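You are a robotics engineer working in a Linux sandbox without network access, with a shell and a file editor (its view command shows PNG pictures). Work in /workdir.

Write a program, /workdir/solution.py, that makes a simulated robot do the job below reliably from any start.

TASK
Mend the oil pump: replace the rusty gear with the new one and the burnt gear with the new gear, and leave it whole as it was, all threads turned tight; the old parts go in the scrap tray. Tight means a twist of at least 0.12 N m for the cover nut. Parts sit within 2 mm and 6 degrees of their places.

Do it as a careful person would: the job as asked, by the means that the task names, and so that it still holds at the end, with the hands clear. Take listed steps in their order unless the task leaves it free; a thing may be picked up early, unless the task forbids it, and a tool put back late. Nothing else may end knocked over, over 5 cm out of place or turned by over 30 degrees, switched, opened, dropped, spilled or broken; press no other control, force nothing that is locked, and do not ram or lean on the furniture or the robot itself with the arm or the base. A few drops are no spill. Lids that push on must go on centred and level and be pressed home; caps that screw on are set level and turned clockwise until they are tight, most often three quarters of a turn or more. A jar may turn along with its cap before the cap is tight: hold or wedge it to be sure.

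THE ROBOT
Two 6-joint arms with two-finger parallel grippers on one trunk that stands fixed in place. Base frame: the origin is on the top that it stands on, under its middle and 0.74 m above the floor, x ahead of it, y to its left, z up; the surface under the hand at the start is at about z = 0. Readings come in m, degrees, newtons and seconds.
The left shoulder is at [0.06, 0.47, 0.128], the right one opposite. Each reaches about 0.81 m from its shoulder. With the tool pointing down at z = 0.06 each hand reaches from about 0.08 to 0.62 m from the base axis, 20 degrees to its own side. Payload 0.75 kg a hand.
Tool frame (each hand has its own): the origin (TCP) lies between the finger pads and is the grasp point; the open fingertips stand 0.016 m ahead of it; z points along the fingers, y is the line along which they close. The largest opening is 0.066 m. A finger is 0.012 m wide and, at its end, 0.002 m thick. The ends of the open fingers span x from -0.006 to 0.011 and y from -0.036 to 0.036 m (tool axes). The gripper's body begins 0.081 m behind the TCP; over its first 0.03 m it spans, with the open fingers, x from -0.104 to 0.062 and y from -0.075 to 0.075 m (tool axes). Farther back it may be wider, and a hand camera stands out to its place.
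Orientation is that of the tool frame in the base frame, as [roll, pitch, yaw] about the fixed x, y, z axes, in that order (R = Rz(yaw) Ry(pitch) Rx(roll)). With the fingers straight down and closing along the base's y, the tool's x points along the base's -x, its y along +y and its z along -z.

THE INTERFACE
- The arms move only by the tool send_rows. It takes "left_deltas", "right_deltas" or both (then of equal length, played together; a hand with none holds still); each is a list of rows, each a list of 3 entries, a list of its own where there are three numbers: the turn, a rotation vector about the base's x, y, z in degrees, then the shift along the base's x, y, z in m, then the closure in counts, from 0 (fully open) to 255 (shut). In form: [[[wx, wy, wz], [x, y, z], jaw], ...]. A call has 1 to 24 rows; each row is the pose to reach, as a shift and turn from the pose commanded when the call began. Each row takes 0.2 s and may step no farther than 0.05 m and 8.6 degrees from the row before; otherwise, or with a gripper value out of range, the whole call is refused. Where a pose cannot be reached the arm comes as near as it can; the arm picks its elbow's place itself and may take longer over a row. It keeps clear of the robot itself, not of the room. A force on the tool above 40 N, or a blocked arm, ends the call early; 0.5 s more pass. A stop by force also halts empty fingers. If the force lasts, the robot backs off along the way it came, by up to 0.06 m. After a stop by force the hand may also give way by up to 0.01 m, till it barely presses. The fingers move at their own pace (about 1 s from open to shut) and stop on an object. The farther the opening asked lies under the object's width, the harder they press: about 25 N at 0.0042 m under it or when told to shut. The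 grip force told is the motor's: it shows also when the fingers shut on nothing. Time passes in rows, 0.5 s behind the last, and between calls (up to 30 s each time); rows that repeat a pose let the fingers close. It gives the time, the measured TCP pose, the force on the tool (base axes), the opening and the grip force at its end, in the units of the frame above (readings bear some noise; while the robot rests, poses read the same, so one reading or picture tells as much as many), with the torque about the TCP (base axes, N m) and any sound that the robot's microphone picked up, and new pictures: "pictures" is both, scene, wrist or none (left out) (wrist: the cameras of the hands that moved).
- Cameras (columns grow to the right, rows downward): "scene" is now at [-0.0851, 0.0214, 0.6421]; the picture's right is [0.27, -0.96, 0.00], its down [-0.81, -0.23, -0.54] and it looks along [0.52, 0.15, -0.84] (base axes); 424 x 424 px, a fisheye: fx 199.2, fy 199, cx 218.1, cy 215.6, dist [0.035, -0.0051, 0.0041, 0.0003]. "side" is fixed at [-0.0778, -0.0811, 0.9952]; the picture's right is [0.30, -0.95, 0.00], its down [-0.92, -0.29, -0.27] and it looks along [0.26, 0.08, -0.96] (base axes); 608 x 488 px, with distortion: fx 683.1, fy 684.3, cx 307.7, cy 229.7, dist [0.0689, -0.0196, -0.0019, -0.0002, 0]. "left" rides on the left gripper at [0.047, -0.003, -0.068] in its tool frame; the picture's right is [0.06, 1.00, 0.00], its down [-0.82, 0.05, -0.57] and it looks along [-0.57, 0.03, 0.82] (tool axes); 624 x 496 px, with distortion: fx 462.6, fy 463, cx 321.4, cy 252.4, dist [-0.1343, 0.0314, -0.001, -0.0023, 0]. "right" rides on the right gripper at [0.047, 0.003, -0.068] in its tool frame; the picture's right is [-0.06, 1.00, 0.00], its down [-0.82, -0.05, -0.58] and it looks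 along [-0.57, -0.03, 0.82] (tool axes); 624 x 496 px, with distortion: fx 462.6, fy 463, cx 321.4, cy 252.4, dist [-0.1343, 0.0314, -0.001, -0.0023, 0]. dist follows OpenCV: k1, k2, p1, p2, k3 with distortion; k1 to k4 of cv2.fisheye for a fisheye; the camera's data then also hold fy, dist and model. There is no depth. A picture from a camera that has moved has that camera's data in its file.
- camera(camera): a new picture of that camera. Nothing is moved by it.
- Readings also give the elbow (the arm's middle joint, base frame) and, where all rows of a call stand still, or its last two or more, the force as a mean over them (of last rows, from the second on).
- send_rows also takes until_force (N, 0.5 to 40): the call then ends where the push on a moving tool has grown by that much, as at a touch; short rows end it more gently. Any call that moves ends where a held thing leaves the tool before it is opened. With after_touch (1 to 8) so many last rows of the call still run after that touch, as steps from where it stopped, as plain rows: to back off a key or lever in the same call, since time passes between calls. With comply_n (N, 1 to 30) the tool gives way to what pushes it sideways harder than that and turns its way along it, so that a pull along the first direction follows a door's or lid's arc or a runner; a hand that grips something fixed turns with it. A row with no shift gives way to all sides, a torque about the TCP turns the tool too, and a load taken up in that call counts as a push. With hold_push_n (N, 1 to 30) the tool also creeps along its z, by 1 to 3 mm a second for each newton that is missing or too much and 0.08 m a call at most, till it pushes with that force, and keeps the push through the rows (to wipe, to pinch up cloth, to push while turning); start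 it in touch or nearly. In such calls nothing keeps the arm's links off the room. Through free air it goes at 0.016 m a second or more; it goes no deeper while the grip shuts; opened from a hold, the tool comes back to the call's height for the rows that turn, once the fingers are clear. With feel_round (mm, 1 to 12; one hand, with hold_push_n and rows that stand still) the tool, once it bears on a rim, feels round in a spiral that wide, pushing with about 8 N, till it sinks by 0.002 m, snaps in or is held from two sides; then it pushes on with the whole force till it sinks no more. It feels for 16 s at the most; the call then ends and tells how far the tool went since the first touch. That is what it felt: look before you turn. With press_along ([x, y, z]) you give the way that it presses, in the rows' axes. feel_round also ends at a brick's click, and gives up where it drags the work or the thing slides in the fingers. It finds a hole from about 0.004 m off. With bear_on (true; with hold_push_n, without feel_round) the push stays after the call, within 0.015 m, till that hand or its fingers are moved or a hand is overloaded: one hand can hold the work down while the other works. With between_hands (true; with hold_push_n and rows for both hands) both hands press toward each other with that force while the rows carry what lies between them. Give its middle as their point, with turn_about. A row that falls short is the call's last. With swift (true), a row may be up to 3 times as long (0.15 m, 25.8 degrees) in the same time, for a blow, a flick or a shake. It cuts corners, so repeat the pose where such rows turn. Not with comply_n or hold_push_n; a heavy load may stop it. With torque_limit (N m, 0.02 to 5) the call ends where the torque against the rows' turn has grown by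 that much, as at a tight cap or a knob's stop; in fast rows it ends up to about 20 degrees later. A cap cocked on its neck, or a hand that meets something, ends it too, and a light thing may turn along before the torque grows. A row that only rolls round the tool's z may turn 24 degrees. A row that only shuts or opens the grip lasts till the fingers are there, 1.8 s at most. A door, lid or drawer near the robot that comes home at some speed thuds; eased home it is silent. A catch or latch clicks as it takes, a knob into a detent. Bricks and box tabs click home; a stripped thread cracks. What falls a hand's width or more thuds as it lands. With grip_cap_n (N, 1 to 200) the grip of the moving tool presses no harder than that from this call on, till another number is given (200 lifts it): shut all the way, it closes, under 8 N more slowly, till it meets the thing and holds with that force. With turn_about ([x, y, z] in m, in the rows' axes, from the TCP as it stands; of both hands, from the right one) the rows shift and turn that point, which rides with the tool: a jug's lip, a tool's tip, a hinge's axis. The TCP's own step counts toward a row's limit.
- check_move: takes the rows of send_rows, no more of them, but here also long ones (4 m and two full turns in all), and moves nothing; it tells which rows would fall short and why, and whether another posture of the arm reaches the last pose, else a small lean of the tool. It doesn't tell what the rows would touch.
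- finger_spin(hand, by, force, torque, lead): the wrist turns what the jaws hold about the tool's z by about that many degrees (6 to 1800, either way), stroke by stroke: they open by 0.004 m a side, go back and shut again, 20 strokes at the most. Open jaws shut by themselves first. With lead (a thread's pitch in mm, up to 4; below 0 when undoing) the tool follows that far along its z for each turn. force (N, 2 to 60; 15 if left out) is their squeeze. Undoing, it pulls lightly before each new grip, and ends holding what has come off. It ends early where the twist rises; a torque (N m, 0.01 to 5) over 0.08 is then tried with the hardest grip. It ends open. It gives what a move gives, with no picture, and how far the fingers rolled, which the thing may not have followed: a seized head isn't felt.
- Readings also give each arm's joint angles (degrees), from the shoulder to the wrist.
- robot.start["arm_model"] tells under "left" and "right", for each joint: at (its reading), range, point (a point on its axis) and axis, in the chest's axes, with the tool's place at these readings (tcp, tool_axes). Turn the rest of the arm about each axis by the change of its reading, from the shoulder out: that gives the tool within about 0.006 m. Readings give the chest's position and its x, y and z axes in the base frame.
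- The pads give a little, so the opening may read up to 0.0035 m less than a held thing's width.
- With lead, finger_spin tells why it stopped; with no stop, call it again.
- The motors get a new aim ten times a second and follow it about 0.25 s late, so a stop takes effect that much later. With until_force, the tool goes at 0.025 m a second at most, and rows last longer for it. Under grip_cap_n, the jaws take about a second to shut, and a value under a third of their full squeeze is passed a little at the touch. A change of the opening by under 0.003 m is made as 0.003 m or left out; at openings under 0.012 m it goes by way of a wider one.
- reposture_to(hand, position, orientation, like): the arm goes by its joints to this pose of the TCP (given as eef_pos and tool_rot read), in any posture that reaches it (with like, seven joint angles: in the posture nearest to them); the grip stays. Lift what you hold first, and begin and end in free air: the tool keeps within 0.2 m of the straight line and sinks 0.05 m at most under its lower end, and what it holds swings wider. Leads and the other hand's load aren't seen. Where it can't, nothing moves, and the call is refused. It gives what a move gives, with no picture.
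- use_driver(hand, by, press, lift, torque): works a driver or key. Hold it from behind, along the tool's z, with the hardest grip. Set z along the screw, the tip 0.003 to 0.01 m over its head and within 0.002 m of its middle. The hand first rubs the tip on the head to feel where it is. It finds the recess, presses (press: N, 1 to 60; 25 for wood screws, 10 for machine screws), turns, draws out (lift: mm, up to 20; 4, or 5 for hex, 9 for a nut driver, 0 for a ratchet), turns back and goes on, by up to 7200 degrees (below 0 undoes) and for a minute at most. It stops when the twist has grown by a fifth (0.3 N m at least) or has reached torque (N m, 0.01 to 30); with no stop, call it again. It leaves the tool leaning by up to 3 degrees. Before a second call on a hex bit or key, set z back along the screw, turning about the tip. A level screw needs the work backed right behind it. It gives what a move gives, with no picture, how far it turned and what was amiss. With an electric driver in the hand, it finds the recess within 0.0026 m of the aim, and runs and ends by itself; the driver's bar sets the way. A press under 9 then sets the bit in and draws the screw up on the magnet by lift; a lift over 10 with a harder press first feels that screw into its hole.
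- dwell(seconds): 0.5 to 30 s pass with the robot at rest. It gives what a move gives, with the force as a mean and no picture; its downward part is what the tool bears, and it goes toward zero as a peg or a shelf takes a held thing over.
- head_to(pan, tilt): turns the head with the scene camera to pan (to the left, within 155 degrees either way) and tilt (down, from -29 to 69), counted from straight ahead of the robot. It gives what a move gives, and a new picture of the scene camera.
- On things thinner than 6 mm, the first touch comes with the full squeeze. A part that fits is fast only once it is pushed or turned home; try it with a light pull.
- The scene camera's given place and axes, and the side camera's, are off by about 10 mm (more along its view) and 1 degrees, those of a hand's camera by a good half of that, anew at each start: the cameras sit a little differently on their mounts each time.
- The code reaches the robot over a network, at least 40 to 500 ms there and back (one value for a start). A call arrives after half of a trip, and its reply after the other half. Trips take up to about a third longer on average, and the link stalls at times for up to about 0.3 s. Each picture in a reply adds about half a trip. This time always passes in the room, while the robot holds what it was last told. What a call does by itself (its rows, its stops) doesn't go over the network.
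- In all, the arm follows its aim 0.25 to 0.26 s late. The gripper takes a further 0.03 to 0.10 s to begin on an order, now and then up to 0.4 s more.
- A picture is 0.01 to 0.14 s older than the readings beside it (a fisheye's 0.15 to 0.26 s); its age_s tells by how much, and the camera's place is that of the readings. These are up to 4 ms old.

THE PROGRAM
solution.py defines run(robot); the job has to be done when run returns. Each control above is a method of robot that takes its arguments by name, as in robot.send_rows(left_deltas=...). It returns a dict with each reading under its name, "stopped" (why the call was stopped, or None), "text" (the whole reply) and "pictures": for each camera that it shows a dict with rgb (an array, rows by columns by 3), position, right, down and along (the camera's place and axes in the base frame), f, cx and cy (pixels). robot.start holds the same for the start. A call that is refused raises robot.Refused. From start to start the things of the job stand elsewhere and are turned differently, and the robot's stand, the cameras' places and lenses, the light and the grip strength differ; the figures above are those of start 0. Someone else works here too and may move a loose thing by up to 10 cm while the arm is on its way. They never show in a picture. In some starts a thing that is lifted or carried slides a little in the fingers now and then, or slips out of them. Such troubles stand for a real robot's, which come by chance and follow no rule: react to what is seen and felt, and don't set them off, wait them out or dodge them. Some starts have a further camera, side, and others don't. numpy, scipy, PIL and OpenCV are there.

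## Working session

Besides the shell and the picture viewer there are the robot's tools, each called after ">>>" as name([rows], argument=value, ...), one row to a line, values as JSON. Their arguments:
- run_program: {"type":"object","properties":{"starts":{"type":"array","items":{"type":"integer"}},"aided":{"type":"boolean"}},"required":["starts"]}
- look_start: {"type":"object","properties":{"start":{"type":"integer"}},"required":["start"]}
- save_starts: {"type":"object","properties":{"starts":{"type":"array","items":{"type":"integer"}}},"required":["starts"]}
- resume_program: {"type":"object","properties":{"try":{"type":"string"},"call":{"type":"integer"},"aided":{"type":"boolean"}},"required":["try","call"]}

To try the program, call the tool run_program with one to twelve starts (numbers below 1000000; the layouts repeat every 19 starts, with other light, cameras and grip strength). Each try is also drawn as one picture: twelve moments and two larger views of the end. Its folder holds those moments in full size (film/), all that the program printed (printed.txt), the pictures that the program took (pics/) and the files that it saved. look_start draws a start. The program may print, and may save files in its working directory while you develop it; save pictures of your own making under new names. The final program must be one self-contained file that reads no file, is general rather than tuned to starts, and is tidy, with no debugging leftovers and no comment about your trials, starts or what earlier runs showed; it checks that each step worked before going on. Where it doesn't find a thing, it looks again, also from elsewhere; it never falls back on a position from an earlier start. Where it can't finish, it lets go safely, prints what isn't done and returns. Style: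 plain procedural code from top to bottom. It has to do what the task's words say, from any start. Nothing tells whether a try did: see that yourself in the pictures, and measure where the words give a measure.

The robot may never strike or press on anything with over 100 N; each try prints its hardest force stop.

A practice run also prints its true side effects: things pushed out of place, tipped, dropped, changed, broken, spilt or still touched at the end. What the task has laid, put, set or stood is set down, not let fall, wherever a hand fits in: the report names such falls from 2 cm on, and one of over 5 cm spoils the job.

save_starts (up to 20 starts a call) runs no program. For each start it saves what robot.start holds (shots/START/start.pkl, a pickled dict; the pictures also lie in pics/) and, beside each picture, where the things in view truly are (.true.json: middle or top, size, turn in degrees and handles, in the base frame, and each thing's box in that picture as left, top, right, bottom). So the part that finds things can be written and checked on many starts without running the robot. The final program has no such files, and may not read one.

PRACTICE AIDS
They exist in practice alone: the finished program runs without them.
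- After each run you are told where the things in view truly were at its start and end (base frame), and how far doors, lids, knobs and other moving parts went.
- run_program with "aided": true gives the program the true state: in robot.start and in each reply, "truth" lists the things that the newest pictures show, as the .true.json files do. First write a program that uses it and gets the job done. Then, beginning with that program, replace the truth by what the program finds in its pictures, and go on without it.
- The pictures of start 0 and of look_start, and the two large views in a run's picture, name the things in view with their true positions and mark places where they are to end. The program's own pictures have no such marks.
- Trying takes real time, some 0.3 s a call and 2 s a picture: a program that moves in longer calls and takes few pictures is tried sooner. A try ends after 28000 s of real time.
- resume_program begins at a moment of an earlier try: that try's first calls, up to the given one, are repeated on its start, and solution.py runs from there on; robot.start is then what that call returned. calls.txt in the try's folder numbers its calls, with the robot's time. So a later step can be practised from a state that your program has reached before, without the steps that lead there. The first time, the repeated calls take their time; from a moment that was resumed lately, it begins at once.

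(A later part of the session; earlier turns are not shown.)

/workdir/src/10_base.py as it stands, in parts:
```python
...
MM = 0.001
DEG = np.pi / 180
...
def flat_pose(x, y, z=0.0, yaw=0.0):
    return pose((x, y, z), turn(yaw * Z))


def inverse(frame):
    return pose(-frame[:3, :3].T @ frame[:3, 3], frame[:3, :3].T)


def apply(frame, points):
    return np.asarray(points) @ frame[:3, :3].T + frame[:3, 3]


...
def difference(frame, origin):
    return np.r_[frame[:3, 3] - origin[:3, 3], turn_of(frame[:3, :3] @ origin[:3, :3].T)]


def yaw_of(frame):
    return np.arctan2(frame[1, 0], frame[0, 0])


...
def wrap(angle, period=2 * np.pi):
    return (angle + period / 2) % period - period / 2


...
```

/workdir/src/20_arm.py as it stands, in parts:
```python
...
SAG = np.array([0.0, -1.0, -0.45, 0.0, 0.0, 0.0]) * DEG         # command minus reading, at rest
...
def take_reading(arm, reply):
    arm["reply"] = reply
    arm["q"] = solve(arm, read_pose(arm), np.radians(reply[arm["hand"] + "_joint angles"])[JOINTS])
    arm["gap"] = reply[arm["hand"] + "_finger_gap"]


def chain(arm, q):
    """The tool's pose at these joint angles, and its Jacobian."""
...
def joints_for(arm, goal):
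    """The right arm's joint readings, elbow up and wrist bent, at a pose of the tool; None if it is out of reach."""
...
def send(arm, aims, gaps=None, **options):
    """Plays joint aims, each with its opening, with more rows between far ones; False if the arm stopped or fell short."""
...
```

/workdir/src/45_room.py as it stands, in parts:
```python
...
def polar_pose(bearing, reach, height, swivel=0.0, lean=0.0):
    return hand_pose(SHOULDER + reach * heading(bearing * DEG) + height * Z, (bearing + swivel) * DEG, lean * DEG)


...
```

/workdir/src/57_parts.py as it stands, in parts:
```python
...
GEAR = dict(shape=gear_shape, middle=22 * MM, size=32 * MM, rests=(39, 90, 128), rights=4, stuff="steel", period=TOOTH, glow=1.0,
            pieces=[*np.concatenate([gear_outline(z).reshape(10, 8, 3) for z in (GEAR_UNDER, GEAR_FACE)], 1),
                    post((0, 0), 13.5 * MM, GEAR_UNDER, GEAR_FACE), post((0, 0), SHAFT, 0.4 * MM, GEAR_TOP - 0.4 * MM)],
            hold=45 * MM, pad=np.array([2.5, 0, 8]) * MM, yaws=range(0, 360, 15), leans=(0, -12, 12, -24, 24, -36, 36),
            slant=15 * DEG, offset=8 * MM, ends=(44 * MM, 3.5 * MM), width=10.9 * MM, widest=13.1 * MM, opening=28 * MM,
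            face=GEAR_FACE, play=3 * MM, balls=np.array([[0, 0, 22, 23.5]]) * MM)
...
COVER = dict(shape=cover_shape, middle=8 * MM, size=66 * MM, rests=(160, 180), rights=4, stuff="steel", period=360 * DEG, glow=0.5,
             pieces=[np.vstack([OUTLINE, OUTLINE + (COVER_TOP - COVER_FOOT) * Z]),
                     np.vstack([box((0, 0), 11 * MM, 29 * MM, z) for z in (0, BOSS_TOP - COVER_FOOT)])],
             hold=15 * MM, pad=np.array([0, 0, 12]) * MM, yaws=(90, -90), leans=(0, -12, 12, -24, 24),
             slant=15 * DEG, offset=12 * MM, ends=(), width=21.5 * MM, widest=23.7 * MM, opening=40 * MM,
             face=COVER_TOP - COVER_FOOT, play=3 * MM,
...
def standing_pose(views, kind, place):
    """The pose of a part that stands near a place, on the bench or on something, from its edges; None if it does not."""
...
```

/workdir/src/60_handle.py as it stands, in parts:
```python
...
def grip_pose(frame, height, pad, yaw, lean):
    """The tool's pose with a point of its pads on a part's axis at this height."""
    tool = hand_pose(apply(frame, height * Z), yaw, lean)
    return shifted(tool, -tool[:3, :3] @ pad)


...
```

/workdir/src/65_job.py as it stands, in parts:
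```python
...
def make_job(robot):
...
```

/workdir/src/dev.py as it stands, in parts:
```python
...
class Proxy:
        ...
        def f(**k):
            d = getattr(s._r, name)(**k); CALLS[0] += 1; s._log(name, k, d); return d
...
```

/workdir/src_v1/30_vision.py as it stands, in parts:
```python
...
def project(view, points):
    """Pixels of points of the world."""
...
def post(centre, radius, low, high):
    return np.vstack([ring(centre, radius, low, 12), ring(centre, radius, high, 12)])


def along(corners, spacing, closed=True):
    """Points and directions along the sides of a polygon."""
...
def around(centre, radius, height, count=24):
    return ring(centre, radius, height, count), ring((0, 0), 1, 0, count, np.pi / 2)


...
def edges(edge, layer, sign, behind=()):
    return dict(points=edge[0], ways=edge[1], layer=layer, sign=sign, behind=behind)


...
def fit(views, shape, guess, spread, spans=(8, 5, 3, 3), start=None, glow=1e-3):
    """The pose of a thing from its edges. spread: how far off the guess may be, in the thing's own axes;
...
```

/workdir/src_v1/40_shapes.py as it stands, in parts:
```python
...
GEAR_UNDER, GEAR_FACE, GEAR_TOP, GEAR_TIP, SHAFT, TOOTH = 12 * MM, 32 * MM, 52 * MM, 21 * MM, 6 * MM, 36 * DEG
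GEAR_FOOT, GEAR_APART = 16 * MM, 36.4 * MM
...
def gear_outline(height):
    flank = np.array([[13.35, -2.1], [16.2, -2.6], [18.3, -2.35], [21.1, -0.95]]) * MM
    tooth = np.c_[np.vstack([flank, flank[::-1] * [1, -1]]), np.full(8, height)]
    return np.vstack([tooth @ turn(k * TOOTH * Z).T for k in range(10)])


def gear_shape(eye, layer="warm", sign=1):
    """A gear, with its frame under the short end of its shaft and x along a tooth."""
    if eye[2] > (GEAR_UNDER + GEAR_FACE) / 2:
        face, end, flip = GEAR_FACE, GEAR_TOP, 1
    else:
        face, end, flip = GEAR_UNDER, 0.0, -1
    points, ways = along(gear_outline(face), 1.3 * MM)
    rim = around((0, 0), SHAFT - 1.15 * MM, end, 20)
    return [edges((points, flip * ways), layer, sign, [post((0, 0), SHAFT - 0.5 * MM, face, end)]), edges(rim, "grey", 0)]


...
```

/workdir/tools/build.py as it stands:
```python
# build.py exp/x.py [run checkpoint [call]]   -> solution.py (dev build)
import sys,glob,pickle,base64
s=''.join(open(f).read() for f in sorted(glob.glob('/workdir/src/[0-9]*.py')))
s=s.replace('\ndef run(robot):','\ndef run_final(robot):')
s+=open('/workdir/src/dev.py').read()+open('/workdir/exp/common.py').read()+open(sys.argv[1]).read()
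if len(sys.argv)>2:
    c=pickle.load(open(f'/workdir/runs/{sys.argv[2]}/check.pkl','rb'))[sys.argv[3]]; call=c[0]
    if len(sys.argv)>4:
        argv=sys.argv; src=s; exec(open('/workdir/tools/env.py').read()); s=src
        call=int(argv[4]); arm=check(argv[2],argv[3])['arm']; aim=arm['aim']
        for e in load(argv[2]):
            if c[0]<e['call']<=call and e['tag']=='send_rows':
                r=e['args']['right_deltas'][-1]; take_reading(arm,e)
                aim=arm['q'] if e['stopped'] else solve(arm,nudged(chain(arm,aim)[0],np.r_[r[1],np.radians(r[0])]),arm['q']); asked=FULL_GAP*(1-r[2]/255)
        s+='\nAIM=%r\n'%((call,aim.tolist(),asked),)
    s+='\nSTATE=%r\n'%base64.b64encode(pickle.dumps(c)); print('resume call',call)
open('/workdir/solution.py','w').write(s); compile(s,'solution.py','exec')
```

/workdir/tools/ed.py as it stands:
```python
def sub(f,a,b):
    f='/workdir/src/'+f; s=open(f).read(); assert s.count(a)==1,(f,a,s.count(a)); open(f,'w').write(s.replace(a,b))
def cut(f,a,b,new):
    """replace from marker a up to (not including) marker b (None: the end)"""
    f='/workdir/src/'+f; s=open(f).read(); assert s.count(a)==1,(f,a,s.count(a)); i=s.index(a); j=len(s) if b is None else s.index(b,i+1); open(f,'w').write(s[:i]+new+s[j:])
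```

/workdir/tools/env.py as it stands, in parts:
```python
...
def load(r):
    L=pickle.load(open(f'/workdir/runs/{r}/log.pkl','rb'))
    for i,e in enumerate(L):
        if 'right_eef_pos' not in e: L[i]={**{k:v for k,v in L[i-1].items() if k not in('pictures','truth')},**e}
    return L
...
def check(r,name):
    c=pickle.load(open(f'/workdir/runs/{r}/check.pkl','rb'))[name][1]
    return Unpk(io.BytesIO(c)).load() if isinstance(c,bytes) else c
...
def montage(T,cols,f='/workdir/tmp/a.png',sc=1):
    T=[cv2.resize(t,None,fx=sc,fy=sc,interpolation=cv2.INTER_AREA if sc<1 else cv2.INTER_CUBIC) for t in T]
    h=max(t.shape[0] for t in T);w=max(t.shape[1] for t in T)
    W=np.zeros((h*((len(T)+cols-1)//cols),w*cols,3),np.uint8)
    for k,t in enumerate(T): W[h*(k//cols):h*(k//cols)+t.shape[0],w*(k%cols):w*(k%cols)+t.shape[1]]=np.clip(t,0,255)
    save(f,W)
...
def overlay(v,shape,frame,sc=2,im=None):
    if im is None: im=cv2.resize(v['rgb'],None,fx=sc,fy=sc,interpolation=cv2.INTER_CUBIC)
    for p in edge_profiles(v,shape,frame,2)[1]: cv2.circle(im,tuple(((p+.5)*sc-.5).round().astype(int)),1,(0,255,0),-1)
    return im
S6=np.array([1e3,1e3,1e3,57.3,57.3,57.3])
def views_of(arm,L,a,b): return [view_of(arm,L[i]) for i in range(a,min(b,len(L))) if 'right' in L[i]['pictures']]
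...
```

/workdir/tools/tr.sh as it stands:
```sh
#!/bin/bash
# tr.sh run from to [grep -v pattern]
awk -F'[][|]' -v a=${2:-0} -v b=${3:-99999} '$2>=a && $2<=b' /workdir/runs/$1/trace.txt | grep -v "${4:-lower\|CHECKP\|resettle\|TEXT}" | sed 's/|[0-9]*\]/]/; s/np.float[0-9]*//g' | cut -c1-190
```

View /workdir/tmp/a.png

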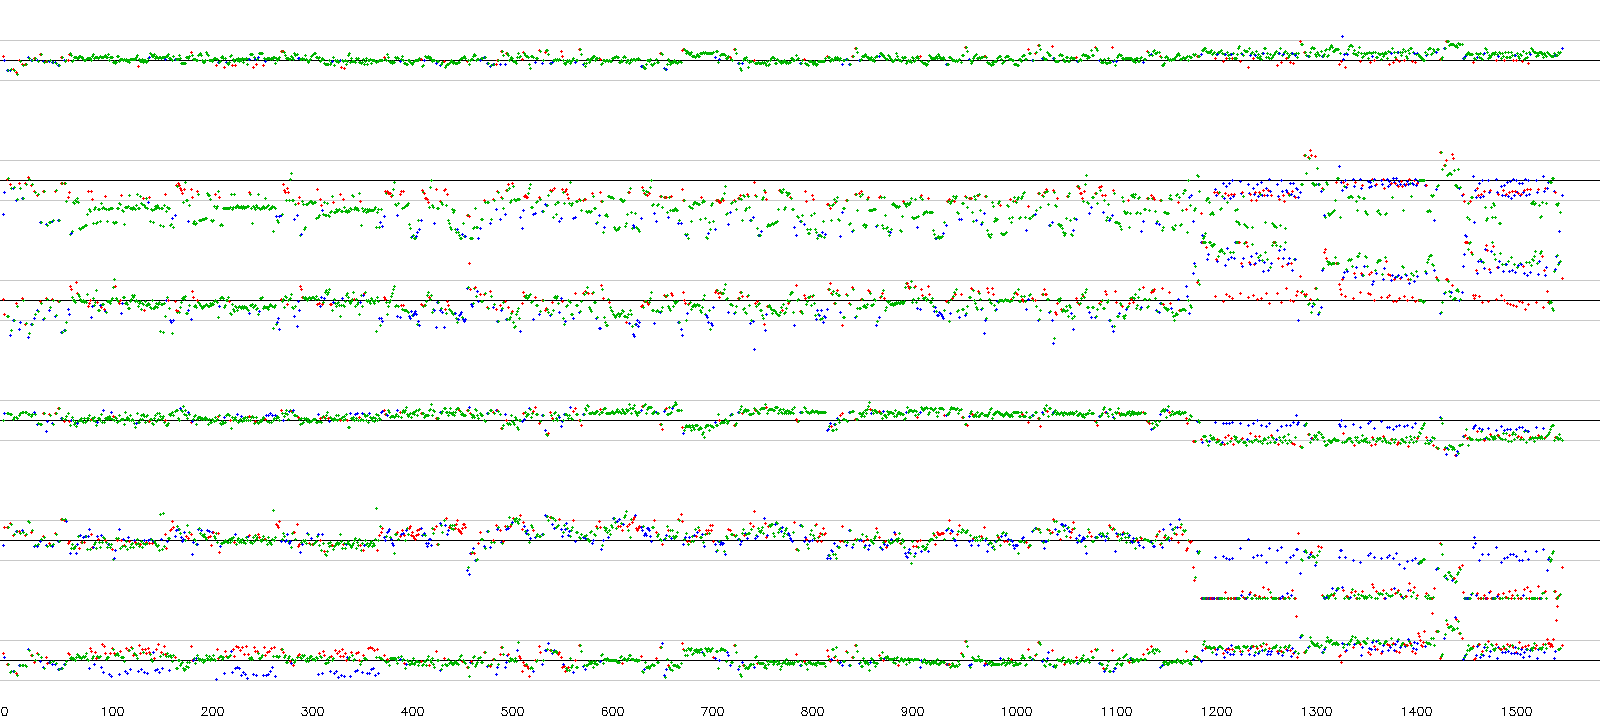

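```bash
cd /workdir && tools/tr.sh 024_start0 1185 1189 "CHECKP\|TEXT" | cut -c1-150; grep -h "pull\|free after\|on stud" runs/024_start8/trace.txt | cut -d' ' -f1-5 | tr '\n' ';' | sed 's/|[0-9]*\]//g'; echo;  grep -h "pull\|free after\|on stud" runs/024_start0/trace.txt | cut -d' ' -f1-5 | tr '\n' ';'| sed 's/|[0-9]*\]//g'; echo; grep -h "seat\|tight after\|face\|inserted\|in tray\|into tray" runs/024_start8/trace.txt | cut -c1-60; python3 - <<'EOF'
exec(open('/workdir/tools/env.py').read())
L=load('024_start0')
for i in range(1185,1191): e=L[i]; print(i,e['tag'],np.array(e['right_eef_pos'])*1e3,e['right_finger_gap'],e['right_ft_force'],e['stopped'],[(t['centre'],t['tilt']) for t in e.get('truth',[]) if 'nut' in t['name'] and 'centre' in t and t['centre'][2]>.05])
EOF
```

```text
[1185] hold nut 1 0.966 57 [-0.09 0.01 0.05 -0.19 -0.2 0.11] 13.100
[1185] AUDIT held nut 1 at [244.98 27.59 71.99] err [ 0.6 -0.9 1. ] tilt 1/0
[1185] on stud [-0.59 -0.02 1.99]
[1187] pull 9.034 2.000
[1188] pull 8.934 0.000
[1189] pull 29.471 0.000
[1189] TROUBLE the nut 1 slipped out of the fingers None
[131 pull 2.375 13.000;[132 pull 2.474 13.000;[136 pull 1.879 13.000;[137 pull 2.372 13.000;[141 pull 5.702 13.000;[142 pull 11.574 13.000;[143 pull 18.014 13.000;[143 free after 19 [-0.09;[215 pull 1.607 13.000;[216 pull 2.091 13.000;[221 pull 2.779 13.000;[222 pull 2.979 13.000;[226 pull 6.661 13.000;[227 pull 12.928 13.000;[228 pull 18.712 13.000;[228 free after 19 [-0.08;[312 pull 2.121 13.000;[313 pull 2.405 13.000;[317 pull 0.960 13.000;[320 pull 4.056 13.000;[321 pull 8.053 13.000;[322 pull 11.925 13.000;[322 free after 19 [-1.66;[681 on stud [-0.47 0.81;[683 pull 0.742 13.100;[778 on stud [-0.77 0.91;[780 pull 0.048 13.000;[872 on stud [-0.28 0.3;[874 pull 1.006 13.000;[875 pull 1.406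 13.000;
[160 pull 0.492 13.300;[163 pull 0.093 13.100;[170 pull 4.489 13.100;[171 pull 8.785 13.100;[172 pull 12.686 13.100;[172 free after 19 [;[273 pull 0.097 13.100;[276 pull 6.968 13.300;[277 pull 12.954 13.300;[278 pull 19.138 13.300;[278 free after 18 [;[376 pull 0.085 13.100;[379 pull 3.507 13.100;[380 pull 7.290 13.100;[381 pull 12.368 13.100;[381 free after 18 [-0.13;[1185 on stud [-0.59 -0.02;[1187 pull 9.034 2.000;[1188 pull 8.934 0.000;[1189 pull 29.471 0.000;[1338 on stud [-1.32 1.28;[1340 pull 0.169 13.300;[1472 on stud [-1.21 0.61;[1474 pull 0.050 13.300;
[384|384] seat [0.07 0.07] [-17.7 -17.97] [[0.69999998807907
[384|384] seat [0.07 0.03] [-0.8 -0.43] [[0.3400000035762787
[415|415] into tray -0.978
[421|421] in tray rusty gear [1503.]
[427|427] seat [0.01 0.01] [-12.83 16.01] [[0.36000001430511
[427|427] seat [0.03 0.03] [-0.36 -1.43] [[0.349999994039535
[470|470] inserted new gear 1 0.296
[475|475] face new gear 1 -0.413
[483|483] seat [0.08 0.09] [16.72 17.04] [[0.340000003576278
[483|483] seat [0.05 0.03] [-0.28 -0.89] [[0.349999994039535
[521|521] into tray -0.765
[527|527] in tray burnt gear [1089.]
[533|533] seat [0.08 0.08] [16.94 17.05] [[0.340000003576278
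[533|533] seat [0.02 0.01] [ -8.53 -16.9 ] [[0.3600000143051
[574|574] inserted new gear 2 0.212
[579|579] face new gear 2 0.169
[587|587] seat [0.07 0.07] [16.77 16.78] [[0.340000003576278
[587|587] seat [0.05 0.04] [-0.66 -0.76] [[0.310000002384185
[630|630] inserted cover -0.373
[635|635] face cover 1.290
[743|743] tight after 17 5.000 running 0.026
[827|827] tight after 17 5.000 running 0.045
[932|932] tight after 16 120.000 running 0.037
1185 send_rows [248.2  28.3  90.8] 0.0131 [-1.4, -2.2, 1.8] None [([0.25, 0.026, 0.073], 0)]
1186 send_rows [248.2  29.3  88.4] 0.0131 [-1.5, -4.4, -0.9] None [([0.25, 0.027, 0.07], 0)]
1187 send_rows [246.6  28.4  97.4] 0.002 [-1.4, -2.5, -2.4] None [([0.25, 0.027, 0.07], 0)]
1188 send_rows [246.5  28.4  97.3] 0.0 [1.8, 6.1, 1.6] stopped in row 1 (right hand): the held thing left the tool; the commanded pose is now the measured one [([0.25, 0.027, 0.07], 0)]
1189 send_rows [247.4  27.1 117.9] 0.0 [1.3, 4.7, -1.5] None [([0.25, 0.027, 0.07], 0)]
1190 send_rows [246.7  25.5 121.7] 0.0 [0.9, 2.3, -3.2] None [([0.25, 0.027, 0.07], 0)]
```

```bash
cd /workdir && cat > tmp/q.py <<'EOF'
exec(open('tools/env.py').read())
T=[]
for run,idx in (('024_start0',(488,801,850,1033)),('024_start8',(427,483,533,587))):
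    L=load(run); job=check(run,'s7'); arm=job['arm']; pump=job['pump']
    for i in idx:
        V=views_of(arm,L,i-6,i+1)[-2:]
        for v in V:
            c=project(v,apply(pump,[0,0,.048])).astype(int); T.append(v['rgb'][max(c[1]-100,0):c[1]+100,max(c[0]-120,0):c[0]+120])
        out=[]
        for side in (1,-1):
            seat=pump@flat_pose(0,side*GEAR_APART/2,GEAR_FOOT)
            best=max((fit(V,lambda e:gear_shape(e,'grey',0),seat@flat_pose(0,0,0,s*DEG),[.0005,.0005,.0005,.002,.002,.1],(4,3,3),glow=.5) for s in (0,9,18,27)),key=lambda f:f['count'])
            out.append('%.2f %3d spin %5.1f off %s'%(best['share'],best['count'],wrap(yaw_of(inverse(pump)@best['pose']),TOOTH)/DEG,((best['pose']-seat)[:3,3]*1e3).round(1)))
        print(run,i,*out,sep=' | ')
montage(T,8,sc=.85)
EOF
python3 tmp/q.py
```

```text
024_start0 | 488 | 0.26  77 spin  -0.4 off [-0.2  0.1  0.6] | 0.82 249 spin   0.9 off [-0.3 -0.2  0.2]
024_start0 | 801 | 0.99 287 spin  17.2 off [0.3 0.  0.2] | 0.86 260 spin   0.2 off [-0.  -0.6  0.3]
024_start0 | 850 | 0.99 289 spin  17.2 off [ 0.1  0.1 -0.1] | 0.27  83 spin   8.8 off [0.1 0.3 0.1]
024_start0 | 1033 | 0.99 289 spin  17.3 off [ 0.3  0.1 -0.1] | 0.97 295 spin  -1.0 off [ 0.4  0.3 -0. ]
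024_start8 | 427 | 0.30  88 spin -17.2 off [-0.2  0.3  0.5] | 0.87 264 spin   0.1 off [-0.2 -0.1  0.2]
024_start8 | 483 | 1.00 291 spin  17.0 off [-0.   0.1  0.1] | 0.85 257 spin   0.2 off [-0.2 -0.3  0.2]
024_start8 | 533 | 1.00 290 spin  17.0 off [0.  0.1 0.2] | 0.29  87 spin   7.8 off [0.1 0.1 0.1]
024_start8 | 587 | 1.00 291 spin  16.9 off [-0.1  0.2  0.1] | 0.98 295 spin  -0.5 off [-0.1  0.2  0.1]
```

View /workdir/tmp/a.png

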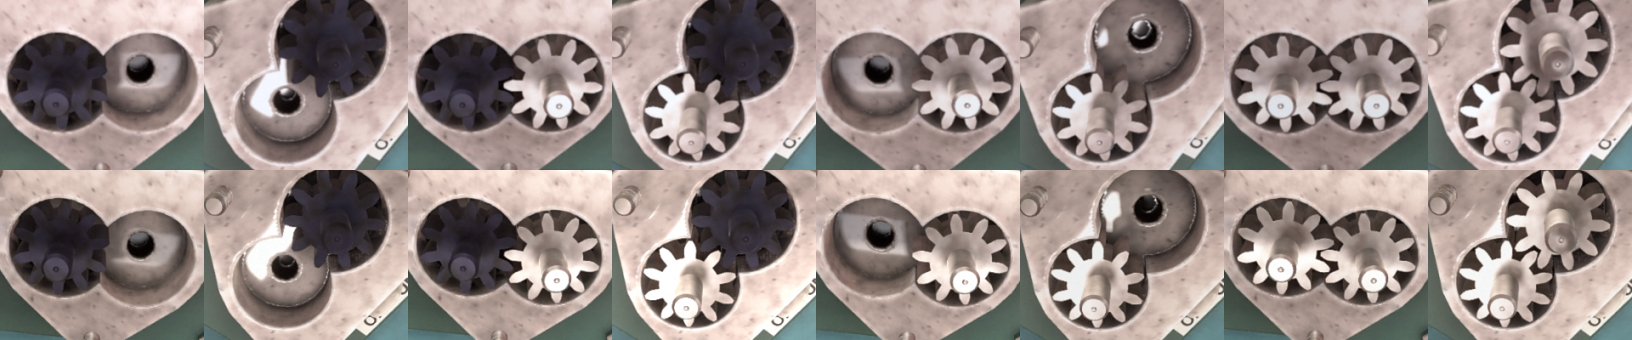

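```bash
cd /workdir && cat > tmp/q.py <<'EOF'
exec(open('tools/env.py').read())
T=[]
for run,idx in (('024_start0',(597,602,679,684,751,756,877,881,982,986)),):
    L=load(run); job=check(run,'s7'); arm=job['arm']; pump=job['pump']
    for k,i in enumerate(idx):
        v=views_of(arm,L,i-3,i+1)[-1]
        if k%2==0:
            g=v['tool']@inverse(grip_pose(np.eye(4),GEAR['hold'],GEAR['pad'],0,0))
            f=max((fit([v],gear_shape,g@flat_pose(0,0,0,s*DEG),[.002,.002,.001,.04,.04,.1],(10,6,4,3,3),glow=1.) for s in (0,9,18,27)),key=lambda f:f['count']); held=inverse(v['tool'])@f['pose']
        out=[]
        for layer,sign in (('warm',1),('grey',0),('red',0),('blue',0)):
            f=fit([v],lambda e:gear_shape(e,layer,sign),v['tool']@held,[.002,.002,.001,.04,.04,.1],(10,6,4,3,3),glow=1.)
            out.append('%.2f %s'%(f['share'],(difference(inverse(v['tool'])@f['pose'],held)*S6).round(1)))
        print(i,*out[:3],sep=' | ')
        if k%2: T.append(v['rgb'][120:480,120:520])
montage(T,5,sc=.8)
EOF
python3 tmp/q.py
```

```text
597 | 0.98 [ 0.1 -0.1 -0.   0.2  0.2  0.1] | 0.90 [ 0.2 -0.3 -0.2  0.5  0.2  0.2] | 0.99 [ 0.1 -0.1  0.   0.2  0.1  0.1]
602 | 0.54 [ 0.2  0.2 -0.2 -0.2  0.1 -0. ] | 0.86 [ 0.  -0.1  0.3  0.2  0.3  0. ] | 0.84 [ 0.1 -0.1  0.3  0.2  0.3  0.1]
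679 | 0.96 [ 0.   0.  -0.  -0.1 -0.  -0. ] | 0.90 [ 0.   0.1 -0.1 -0.2 -0.1 -0.1] | 0.95 [ 0.1 -0.2 -0.1  0.3  0.1  0.1]
684 | 0.29 [ 0.1 -0.4  0.1  0.6  0.3  0.4] | 0.80 [-0.1 -0.2  0.1  0.4 -0.  -0.2] | 0.78 [-0.1 -0.2  0.   0.4 -0.1 -0.2]
751 | 0.97 [ 0. -0.  0.  0.  0. -0.] | 0.94 [ 0.1 -0.  -0.2  0.  -0.   0. ] | 0.98 [ 0.1 -0.  -0.2  0.   0.   0. ]
756 | 0.51 [ 0.2  0.1 -0.1 -0.1  0.3 -0.2] | 0.86 [ 0.3 -0.  -0.1  0.   0.3  0. ] | 0.82 [ 0.3  0.1 -0.  -0.1  0.4 -0.1]
877 | 0.94 [-0.  -0.   0.1  0.   0.   0. ] | 0.88 [ 0.1  0.1 -0.  -0.1  0.1 -0.1] | 0.94 [ 0.2  0.1 -0.1 -0.1  0.2 -0.1]
881 | 0.22 [ 0.3  0.2 -0.1 -0.1  0.2 -0.4] | 0.78 [-0.1  0.2  0.3 -0.2  0.1 -0.3] | 0.80 [-0.1  0.2  0.3 -0.1  0.  -0.2]
982 | 0.98 [-0. -0.  0.  0.  0.  0.] | 0.92 [-0.1 -0.1  0.2  0.1  0.   0.1] | 0.96 [ 0.  -0.1  0.   0.1 -0.   0.1]
986 | 0.24 [ 0.8  0.5 -0.3 -0.3  0.8 -0.8] | 0.80 [-0.   0.5  0.4 -0.7  0.3 -0.4] | 0.80 [-0.   0.5  0.4 -0.6  0.3 -0.4]
```

View /workdir/tmp/a.png

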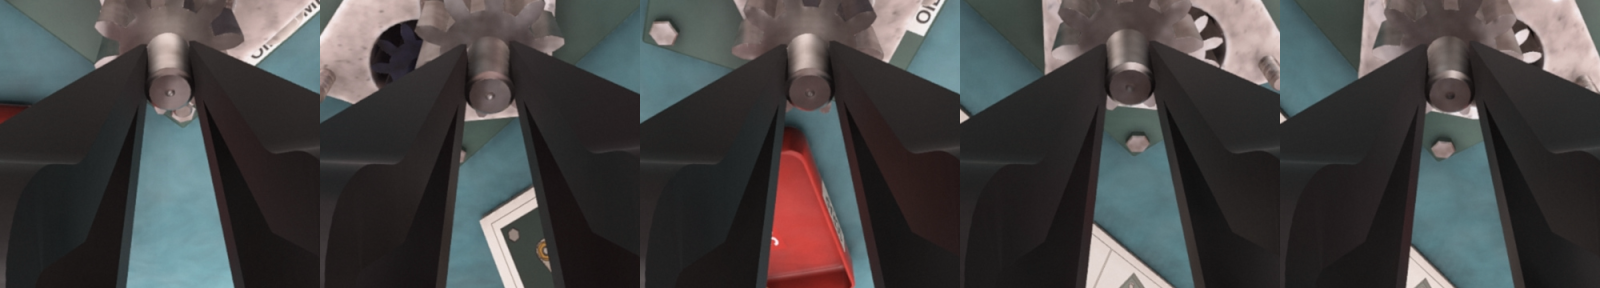

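```bash
cd /workdir && python3 - <<'EOF'
exec(open('/workdir/tools/ed.py').read())
sub('40_shapes.py','def gear_shape(eye, layer="warm", sign=1):','def gear_shape(eye):')
sub('40_shapes.py','''    if eye[2] > (GEAR_UNDER + GEAR_FACE) / 2:
        face, end, flip = GEAR_FACE, GEAR_TOP, 1
    else:
        face, end, flip = GEAR_UNDER, 0.0, -1
    points, ways = along(gear_outline(face), 1.3 * MM)
    rim = around((0, 0), SHAFT - 1.15 * MM, end, 20)
    return [edges((points, flip * ways), layer, sign, [post((0, 0), SHAFT - 0.5 * MM, face, end)]), edges(rim, "grey", 0)]
''','''    return [edges(along(gear_outline(GEAR_FACE), 1.3 * MM), "red", 0, [post((0, 0), SHAFT - 0.5 * MM, GEAR_FACE, GEAR_TOP)]),
            edges(around((0, 0), SHAFT - 1.15 * MM, GEAR_TOP, 20), "grey", 0)]
''')
EOF
cat > tmp/q.py <<'EOF'
exec(open('tools/env.py').read())
for run,idx in (('024_start0',(441,488,801,850)),('024_start8',(384,427,483,533))):
    L=load(run); job=check(run,'s7'); arm=job['arm']; pump=job['pump']
    for i in idx:
        V=views_of(arm,L,i-6,i+1)[-2:]
        out=[]
        for side in (1,-1):
            seat=pump@flat_pose(0,side*GEAR_APART/2,GEAR_FOOT)
            best=max((fit(V,gear_shape,seat@flat_pose(0,0,0,s*DEG),[.0005,.0005,.0005,.002,.002,.1],(4,3,3),glow=.5) for s in (0,9,18,27)),key=lambda f:f['count'])
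            out.append('%.2f %3d spin %5.1f off %s'%(best['share'],best['count'],wrap(yaw_of(inverse(pump)@best['pose']),TOOTH)/DEG,((best['pose']-seat)[:3,3]*1e3).round(1)))
        print(run,i,*out,sep=' | ')
L=load('024_start0'); job=check('024_start0','s7'); arm=job['arm']
for i,p in ((494,(429.3,-227.4)),(540,(246,-218.6)),(580,(244,-213)),(661,(242.5,-212)),(856,(147,-31))):
    V=views_of(arm,L,i-8,i+1)[-2:]
    f=standing_pose(V,GEAR,np.r_[p,22]*MM); print(i, None if f is None else f[:3,3]*1e3)
EOF
python3 tmp/q.py
```

```text
024_start0 | 441 | 0.91 267 spin -18.0 off [-0.  -0.5  0.2] | 0.83 250 spin  -0.0 off [-0.  -0.3  0.3]
024_start0 | 488 | 0.27  79 spin  -0.4 off [-0.1  0.1  0.5] | 0.81 244 spin   0.9 off [-0.3 -0.2  0.1]
024_start0 | 801 | 0.99 287 spin  17.2 off [0.3 0.  0.2] | 0.82 249 spin   0.2 off [-0.  -0.6  0.3]
024_start0 | 850 | 0.99 288 spin  17.2 off [ 0.1  0.1 -0.1] | 0.29  88 spin  17.4 off [ 0.3  0.4 -0.5]
024_start8 | 384 | 0.93 270 spin -18.0 off [-0.1 -0.4  0. ] | 0.87 260 spin  -0.1 off [ 0.  -0.2  0.1]
024_start8 | 427 | 0.30  88 spin -17.3 off [-0.1  0.3  0.6] | 0.86 260 spin   0.1 off [-0.2 -0.1  0.2]
024_start8 | 483 | 1.00 291 spin  17.0 off [-0.   0.1  0.1] | 0.85 256 spin   0.2 off [-0.2 -0.3  0.2]
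024_start8 | 533 | 1.00 290 spin  17.0 off [0.  0.1 0.2] | 0.29  87 spin   7.9 off [0.1 0.1 0.1]
standing 0.255 76 -0.326 0.005
standing 0.281 84 1.670 1.666
494 None
standing 0.296 88 -0.129 0.015
standing 0.329 95 -1.456 3.535
540 None
standing 1.000 293 -0.632 0.016
580 [ 244.37 -213.49   -0.63]
standing 0.997 295 -1.337 0.017
661 [ 242.56 -212.15   -1.34]
standing 1.000 295 1.325 0.027
856 [147.41 -30.69   1.32]
```

```bash
cd /workdir && cat > tmp/q.py <<'EOF'
exec(open('tools/env.py').read())
import time
T=[]
for run in ('024_start0','024_start8'):
    L=load(run); job=check(run,'s7'); arm=job['arm']; pump=job['pump']
    V=views_of(arm,L,36,66); print(len(V))
    for W in (V[-9::4][:2],V[-8::4][:2]):
      for dz in (0,10):
        t=time.time(); f=standing_pose(W,COVER,apply(pump,[0,0,.056+dz*MM])); print(time.time()-t, None if f is None else difference(f,job['cover']['seat'])*S6)
    T.append(overlay(V[-5],cover_shape,job['cover']['seat'],1))
montage(T,2)
EOF
python3 tmp/q.py
```

```text
10
standing 0.621 141 47.473 0.570
1.0545389652252197 None
standing 0.305 68 54.435 1.177
1.0507583618164062 None
standing 0.479 125 48.801 2.046
1.0483253002166748 None
standing 0.229 65 59.149 2.762
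1.0072519779205322 None
10
standing 0.607 145 47.154 0.363
0.932257890701294 None
standing 0.309 69 54.657 2.330
0.9578878879547119 None
standing 0.512 126 48.586 1.677
0.9882819652557373 None
standing 0.253 62 57.288 0.716
1.0347857475280762 None
```

View /workdir/tmp/a.png

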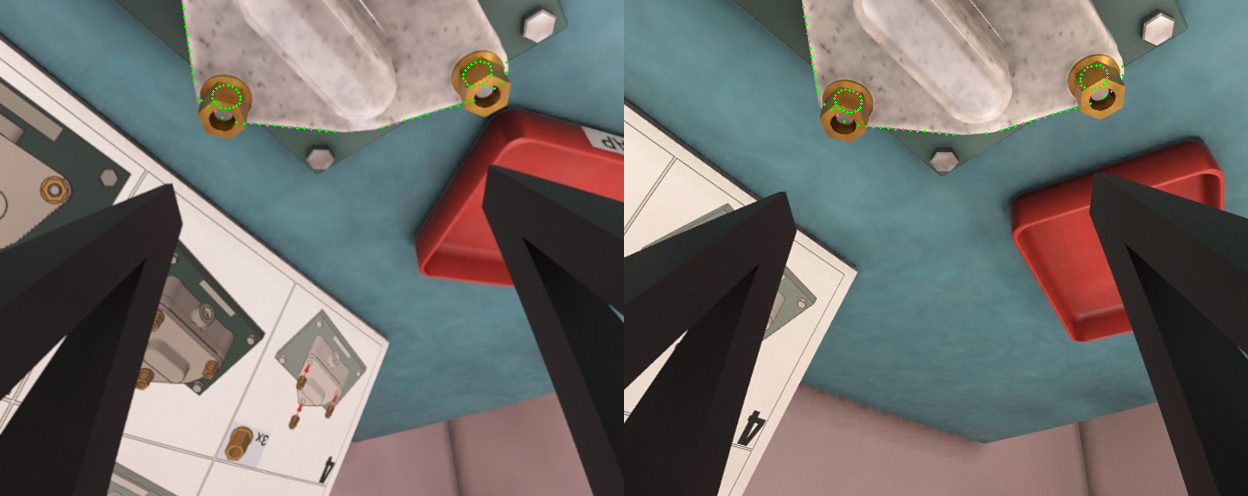

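```bash
cd /workdir && cat > exp/t2.py <<'EOF'
def restate(arm):
    frame = chain(arm, arm["aim"])[0]
    r = arm["robot"].reposture_to(hand=arm["hand"], position=frame[:3, 3].tolist(), orientation=Rotation.from_matrix(frame[:3, :3]).as_euler("xyz", True).tolist(), like=arm["reply"][arm["hand"] + "_joint angles"])
    t=arm['reply']['t']; take_reading(arm, r); print('restate', r['t']-t, (arm['aim']-arm['q'])/DEG, r['text'][-250:].replace('\n',' / '))
def spin_test(arm):
    out=[]
    for yaw in (-90,0,90,170):
        q=joints_for(arm,polar_pose(20,0.25,0.22,yaw-20)); lags=[]
        for s in (1,-1,1,-1):
            send(arm,[q+SAG+s*3*DEG]); send(arm,[q+SAG]); lags.append(arm['aim']-arm['q'])
        print(yaw,np.mean(lags,0)/DEG, (lags[1]+lags[3]-lags[0]-lags[2])/4/DEG)
def main(robot):
    job=make_job(robot); arm=job['arm']
    spin_test(arm); restate(arm); spin_test(arm)
    send(arm,[arm['aim']]); arm['aim']=arm['aim']+np.array([0,1,-1,2,2,0])*DEG; restate(arm); spin_test(arm)
EOF
python3 tools/build.py exp/t2.py
```

```text
(no output)
```

>>> run_program(starts=[0], aided=true)

```text
start 0: the program ran to its end; ended at 50 s after 38 calls; force stops 0; side effects: none; picture: runs/025_start0/film.png
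truly, at the start (base frame, m): new gear middle [0.151, -0.031, 0.026], turned 170.0 degrees; new gear middle [0.433, -0.229, 0.02], turned 92.0 degrees; pump cover middle [0.286, -0.02, 0.061], turned -90.0 degrees; cover nut middle [0.25, 0.027, 0.063], turned -90.0 degrees; cover nut middle [0.25, -0.067, 0.063], turned -90.0 degrees; cover nut middle [0.322, -0.02, 0.063], turned -90.0 degrees; scrap tray top [0.248, 0.192, 0.004], turned -53.0 degrees; leaflet middle [0.513, 0.06, 0.133], turned -95.0 degrees; gear rack middle [0.344, -0.24, 0.01], turned -90.0 degrees; scrap tray middle [0.248, 0.192, 0.014], turned -53.0 degrees; spanner middle [0.55, -0.42, 0.004], turned -30.0 degrees
truly, at the end (base frame, m): new gear middle [0.151, -0.031, 0.026], turned 170.0 degrees; new gear middle [0.433, -0.229, 0.02], turned 92.0 degrees; pump cover middle [0.286, -0.02, 0.061], turned -90.0 degrees; cover nut middle [0.25, 0.027, 0.063], turned -90.0 degrees; cover nut middle [0.25, -0.067, 0.063], turned -90.0 degrees; cover nut middle [0.322, -0.02, 0.063], turned -90.0 degrees; scrap tray top [0.248, 0.192, 0.004], turned -53.0 degrees; gear rack middle [0.344, -0.24, 0.01], turned -90.0 degrees; spanner middle [0.55, -0.42, 0.004], turned -30.0 degrees; scrap tray middle [0.248, 0.192, 0.014], turned -53.0 degrees
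-90 [ 0.08 -0.52 -0.72 -0.23  0.11  0.19] [0.23 0.4  0.52 0.24 0.14 0.17]
0 [-0.25 -0.65 -0.84  0.3   0.28 -0.19] [0.22 0.35 0.46 0.23 0.26 0.09]
90 [-0.07 -0.26 -0.95  0.28  0.51 -0.08] [ 0.04  0.41  0.45  0.3   0.25 -0.02]
170 [ 0.04 -0.37 -0.82 -0.16  0.52  0.2 ] [0.14 0.48 0.28 0.22 0.37 0.14]
restate 0.7999999999999972 [ 0.24 -0.03 -0.51 -0.03  0.26  0.35] p_force: 0.2 / right_joint angles: [19.7, -21.7, 0.0, 112.7, 0.0, 87.7, -150.4] / right_elbow: [0.0081, -0.4891, 0.4289] / chest position: [-0.0002, 0.0001, 0.128] / chest axes: [[1.0, 0.0, 0.0], [0.0, 1.0, 0.0], [0.0, 0.0, 1.0]] / head pan, tilt: [15.9, 57.3]
Traceback (most recent call last):
  File "solution.py", line 2065, in run
    try: main(robot)
         ~~~~^^^^^^^
  File "solution.py", line 2102, in main
    spin_test(arm); restate(arm); spin_test(arm)
                                  ~~~~~~~~~^^^^^
  File "solution.py", line 2098, in spin_test
    send(arm,[q+SAG+s*3*DEG]); send(arm,[q+SAG]); lags.append(arm['aim']-arm['q'])
    ~~~~^^^^^^^^^^^^^^^^^^^^^
  File "solution.py", line 208, in send
    take_reading(arm, arm["robot"].send_rows(**rows_for(arm, *zip(*batch)), **options))
                      ~~~~~~~~~~~~~~~~~~~~~~^^^^^^^^^^^^^^^^^^^^^^^^^^^^^^^^^^^^^^^^^^
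  File "solution.py", line 2039, in f
    d = getattr(s._r, name)(**k); CALLS[0] += 1; s._log(name, k, d); return d
Refused: row 1 steps farther than a row can; nothing moved
```

```bash
cd /workdir && sed -i 's/lags=\[\]$/lags=[]; follow(arm,q)/' exp/t2.py && python3 tools/build.py exp/t2.py
```

```text
(no output)
```

>>> run_program(starts=[0], aided=true)

```text
start 0: the program ran to its end; ended at 159 s after 117 calls; force stops 0; side effects: none; picture: runs/026_start0/film.png
truly, at the start (base frame, m): new gear middle [0.151, -0.031, 0.026], turned 170.0 degrees; new gear middle [0.433, -0.229, 0.02], turned 92.0 degrees; pump cover middle [0.286, -0.02, 0.061], turned -90.0 degrees; cover nut middle [0.25, 0.027, 0.063], turned -90.0 degrees; cover nut middle [0.25, -0.067, 0.063], turned -90.0 degrees; cover nut middle [0.322, -0.02, 0.063], turned -90.0 degrees; scrap tray top [0.248, 0.192, 0.004], turned -53.0 degrees; leaflet middle [0.513, 0.06, 0.133], turned -95.0 degrees; gear rack middle [0.344, -0.24, 0.01], turned -90.0 degrees; scrap tray middle [0.248, 0.192, 0.014], turned -53.0 degrees; spanner middle [0.55, -0.42, 0.004], turned -30.0 degrees
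truly, at the end (base frame, m): new gear middle [0.151, -0.031, 0.026], turned 170.0 degrees; new gear middle [0.433, -0.229, 0.02], turned 92.0 degrees; pump cover middle [0.286, -0.02, 0.061], turned -90.0 degrees; cover nut middle [0.25, 0.027, 0.063], turned -90.0 degrees; cover nut middle [0.25, -0.067, 0.063], turned -90.0 degrees; cover nut middle [0.322, -0.02, 0.063], turned -90.0 degrees; scrap tray top [0.248, 0.192, 0.004], turned -53.0 degrees; gear rack middle [0.344, -0.24, 0.01], turned -90.0 degrees; spanner middle [0.55, -0.42, 0.004], turned -30.0 degrees; scrap tray middle [0.248, 0.192, 0.014], turned -53.0 degrees
-90 [-0.12 -0.56 -0.77 -0.2   0.21 -0.17] [0.17 0.52 0.46 0.22 0.21 0.16]
0 [-0.16 -0.57 -0.92  0.28  0.37 -0.24] [0.27 0.56 0.46 0.14 0.1  0.14]
90 [-0.38 -0.28 -1.06  0.36  0.5  -0.4 ] [0.18 0.53 0.41 0.12 0.19 0.12]
170 [ 0.19 -0.5  -0.81 -0.24  0.6   0.18] [0.22 0.48 0.4  0.23 0.17 0.14]
restate 0.7000000000000028 [ 0.41 -0.14 -0.33 -0.06  0.32  0.31] ip_force: 0.1 / right_joint angles: [19.7, -21.5, 0.0, 112.5, 0.0, 87.7, -150.3] / right_elbow: [0.009, -0.4881, 0.4291] / chest position: [-0.0002, 0.0001, 0.128] / chest axes: [[1.0, 0.0, 0.0], [0.0, 1.0, 0.0], [0.0, 0.0, 1.0]] / head pan, tilt: [15.9, 57.3]
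-90 [-0.2  -0.35 -0.43  0.07 -0.11 -0.2 ] [0.11 0.45 0.55 0.18 0.16 0.06]
0 [ 0.04 -0.55 -0.37  0.02 -0.03 -0.05] [0.15 0.38 0.65 0.18 0.2  0.1 ]
90 [-0.12 -0.45 -0.49  0.13 -0.08 -0.18] [0.16 0.67 0.3  0.22 0.29 0.15]
170 [-0.02 -0.39 -0.59  0.08  0.12  0.11] [0.17 0.33 0.57 0.17 0.15 0.19]
restate 0.8999999999999915 [ 0.    0.02 -0.94  0.27  0.26  0.21] rip_force: 0.0 / right_joint angles: [20.0, -20.7, 0.0, 112.0, 1.7, 89.7, -150.2] / right_elbow: [0.013, -0.487, 0.4301] / chest position: [-0.0002, 0.0001, 0.128] / chest axes: [[1.0, 0.0, 0.0], [0.0, 1.0, 0.0], [0.0, 0.0, 1.0]] / head pan, tilt: [15.9, 57.3]
-90 [-0.04 -0.3  -0.43 -0.05 -0.19  0.01] [0.17 0.42 0.51 0.28 0.22 0.21]
0 [ 0.03 -0.53 -0.28  0.12 -0.09 -0.05] [0.17 0.37 0.54 0.16 0.2  0.04]
90 [-0.12 -0.43 -0.29  0.09 -0.18 -0.05] [0.42 0.5  0.44 0.06 0.26 0.39]
170 [ 0.05 -0.36 -0.6   0.04  0.04  0.15] [0.13 0.42 0.48 0.19 0.29 0.08]
```

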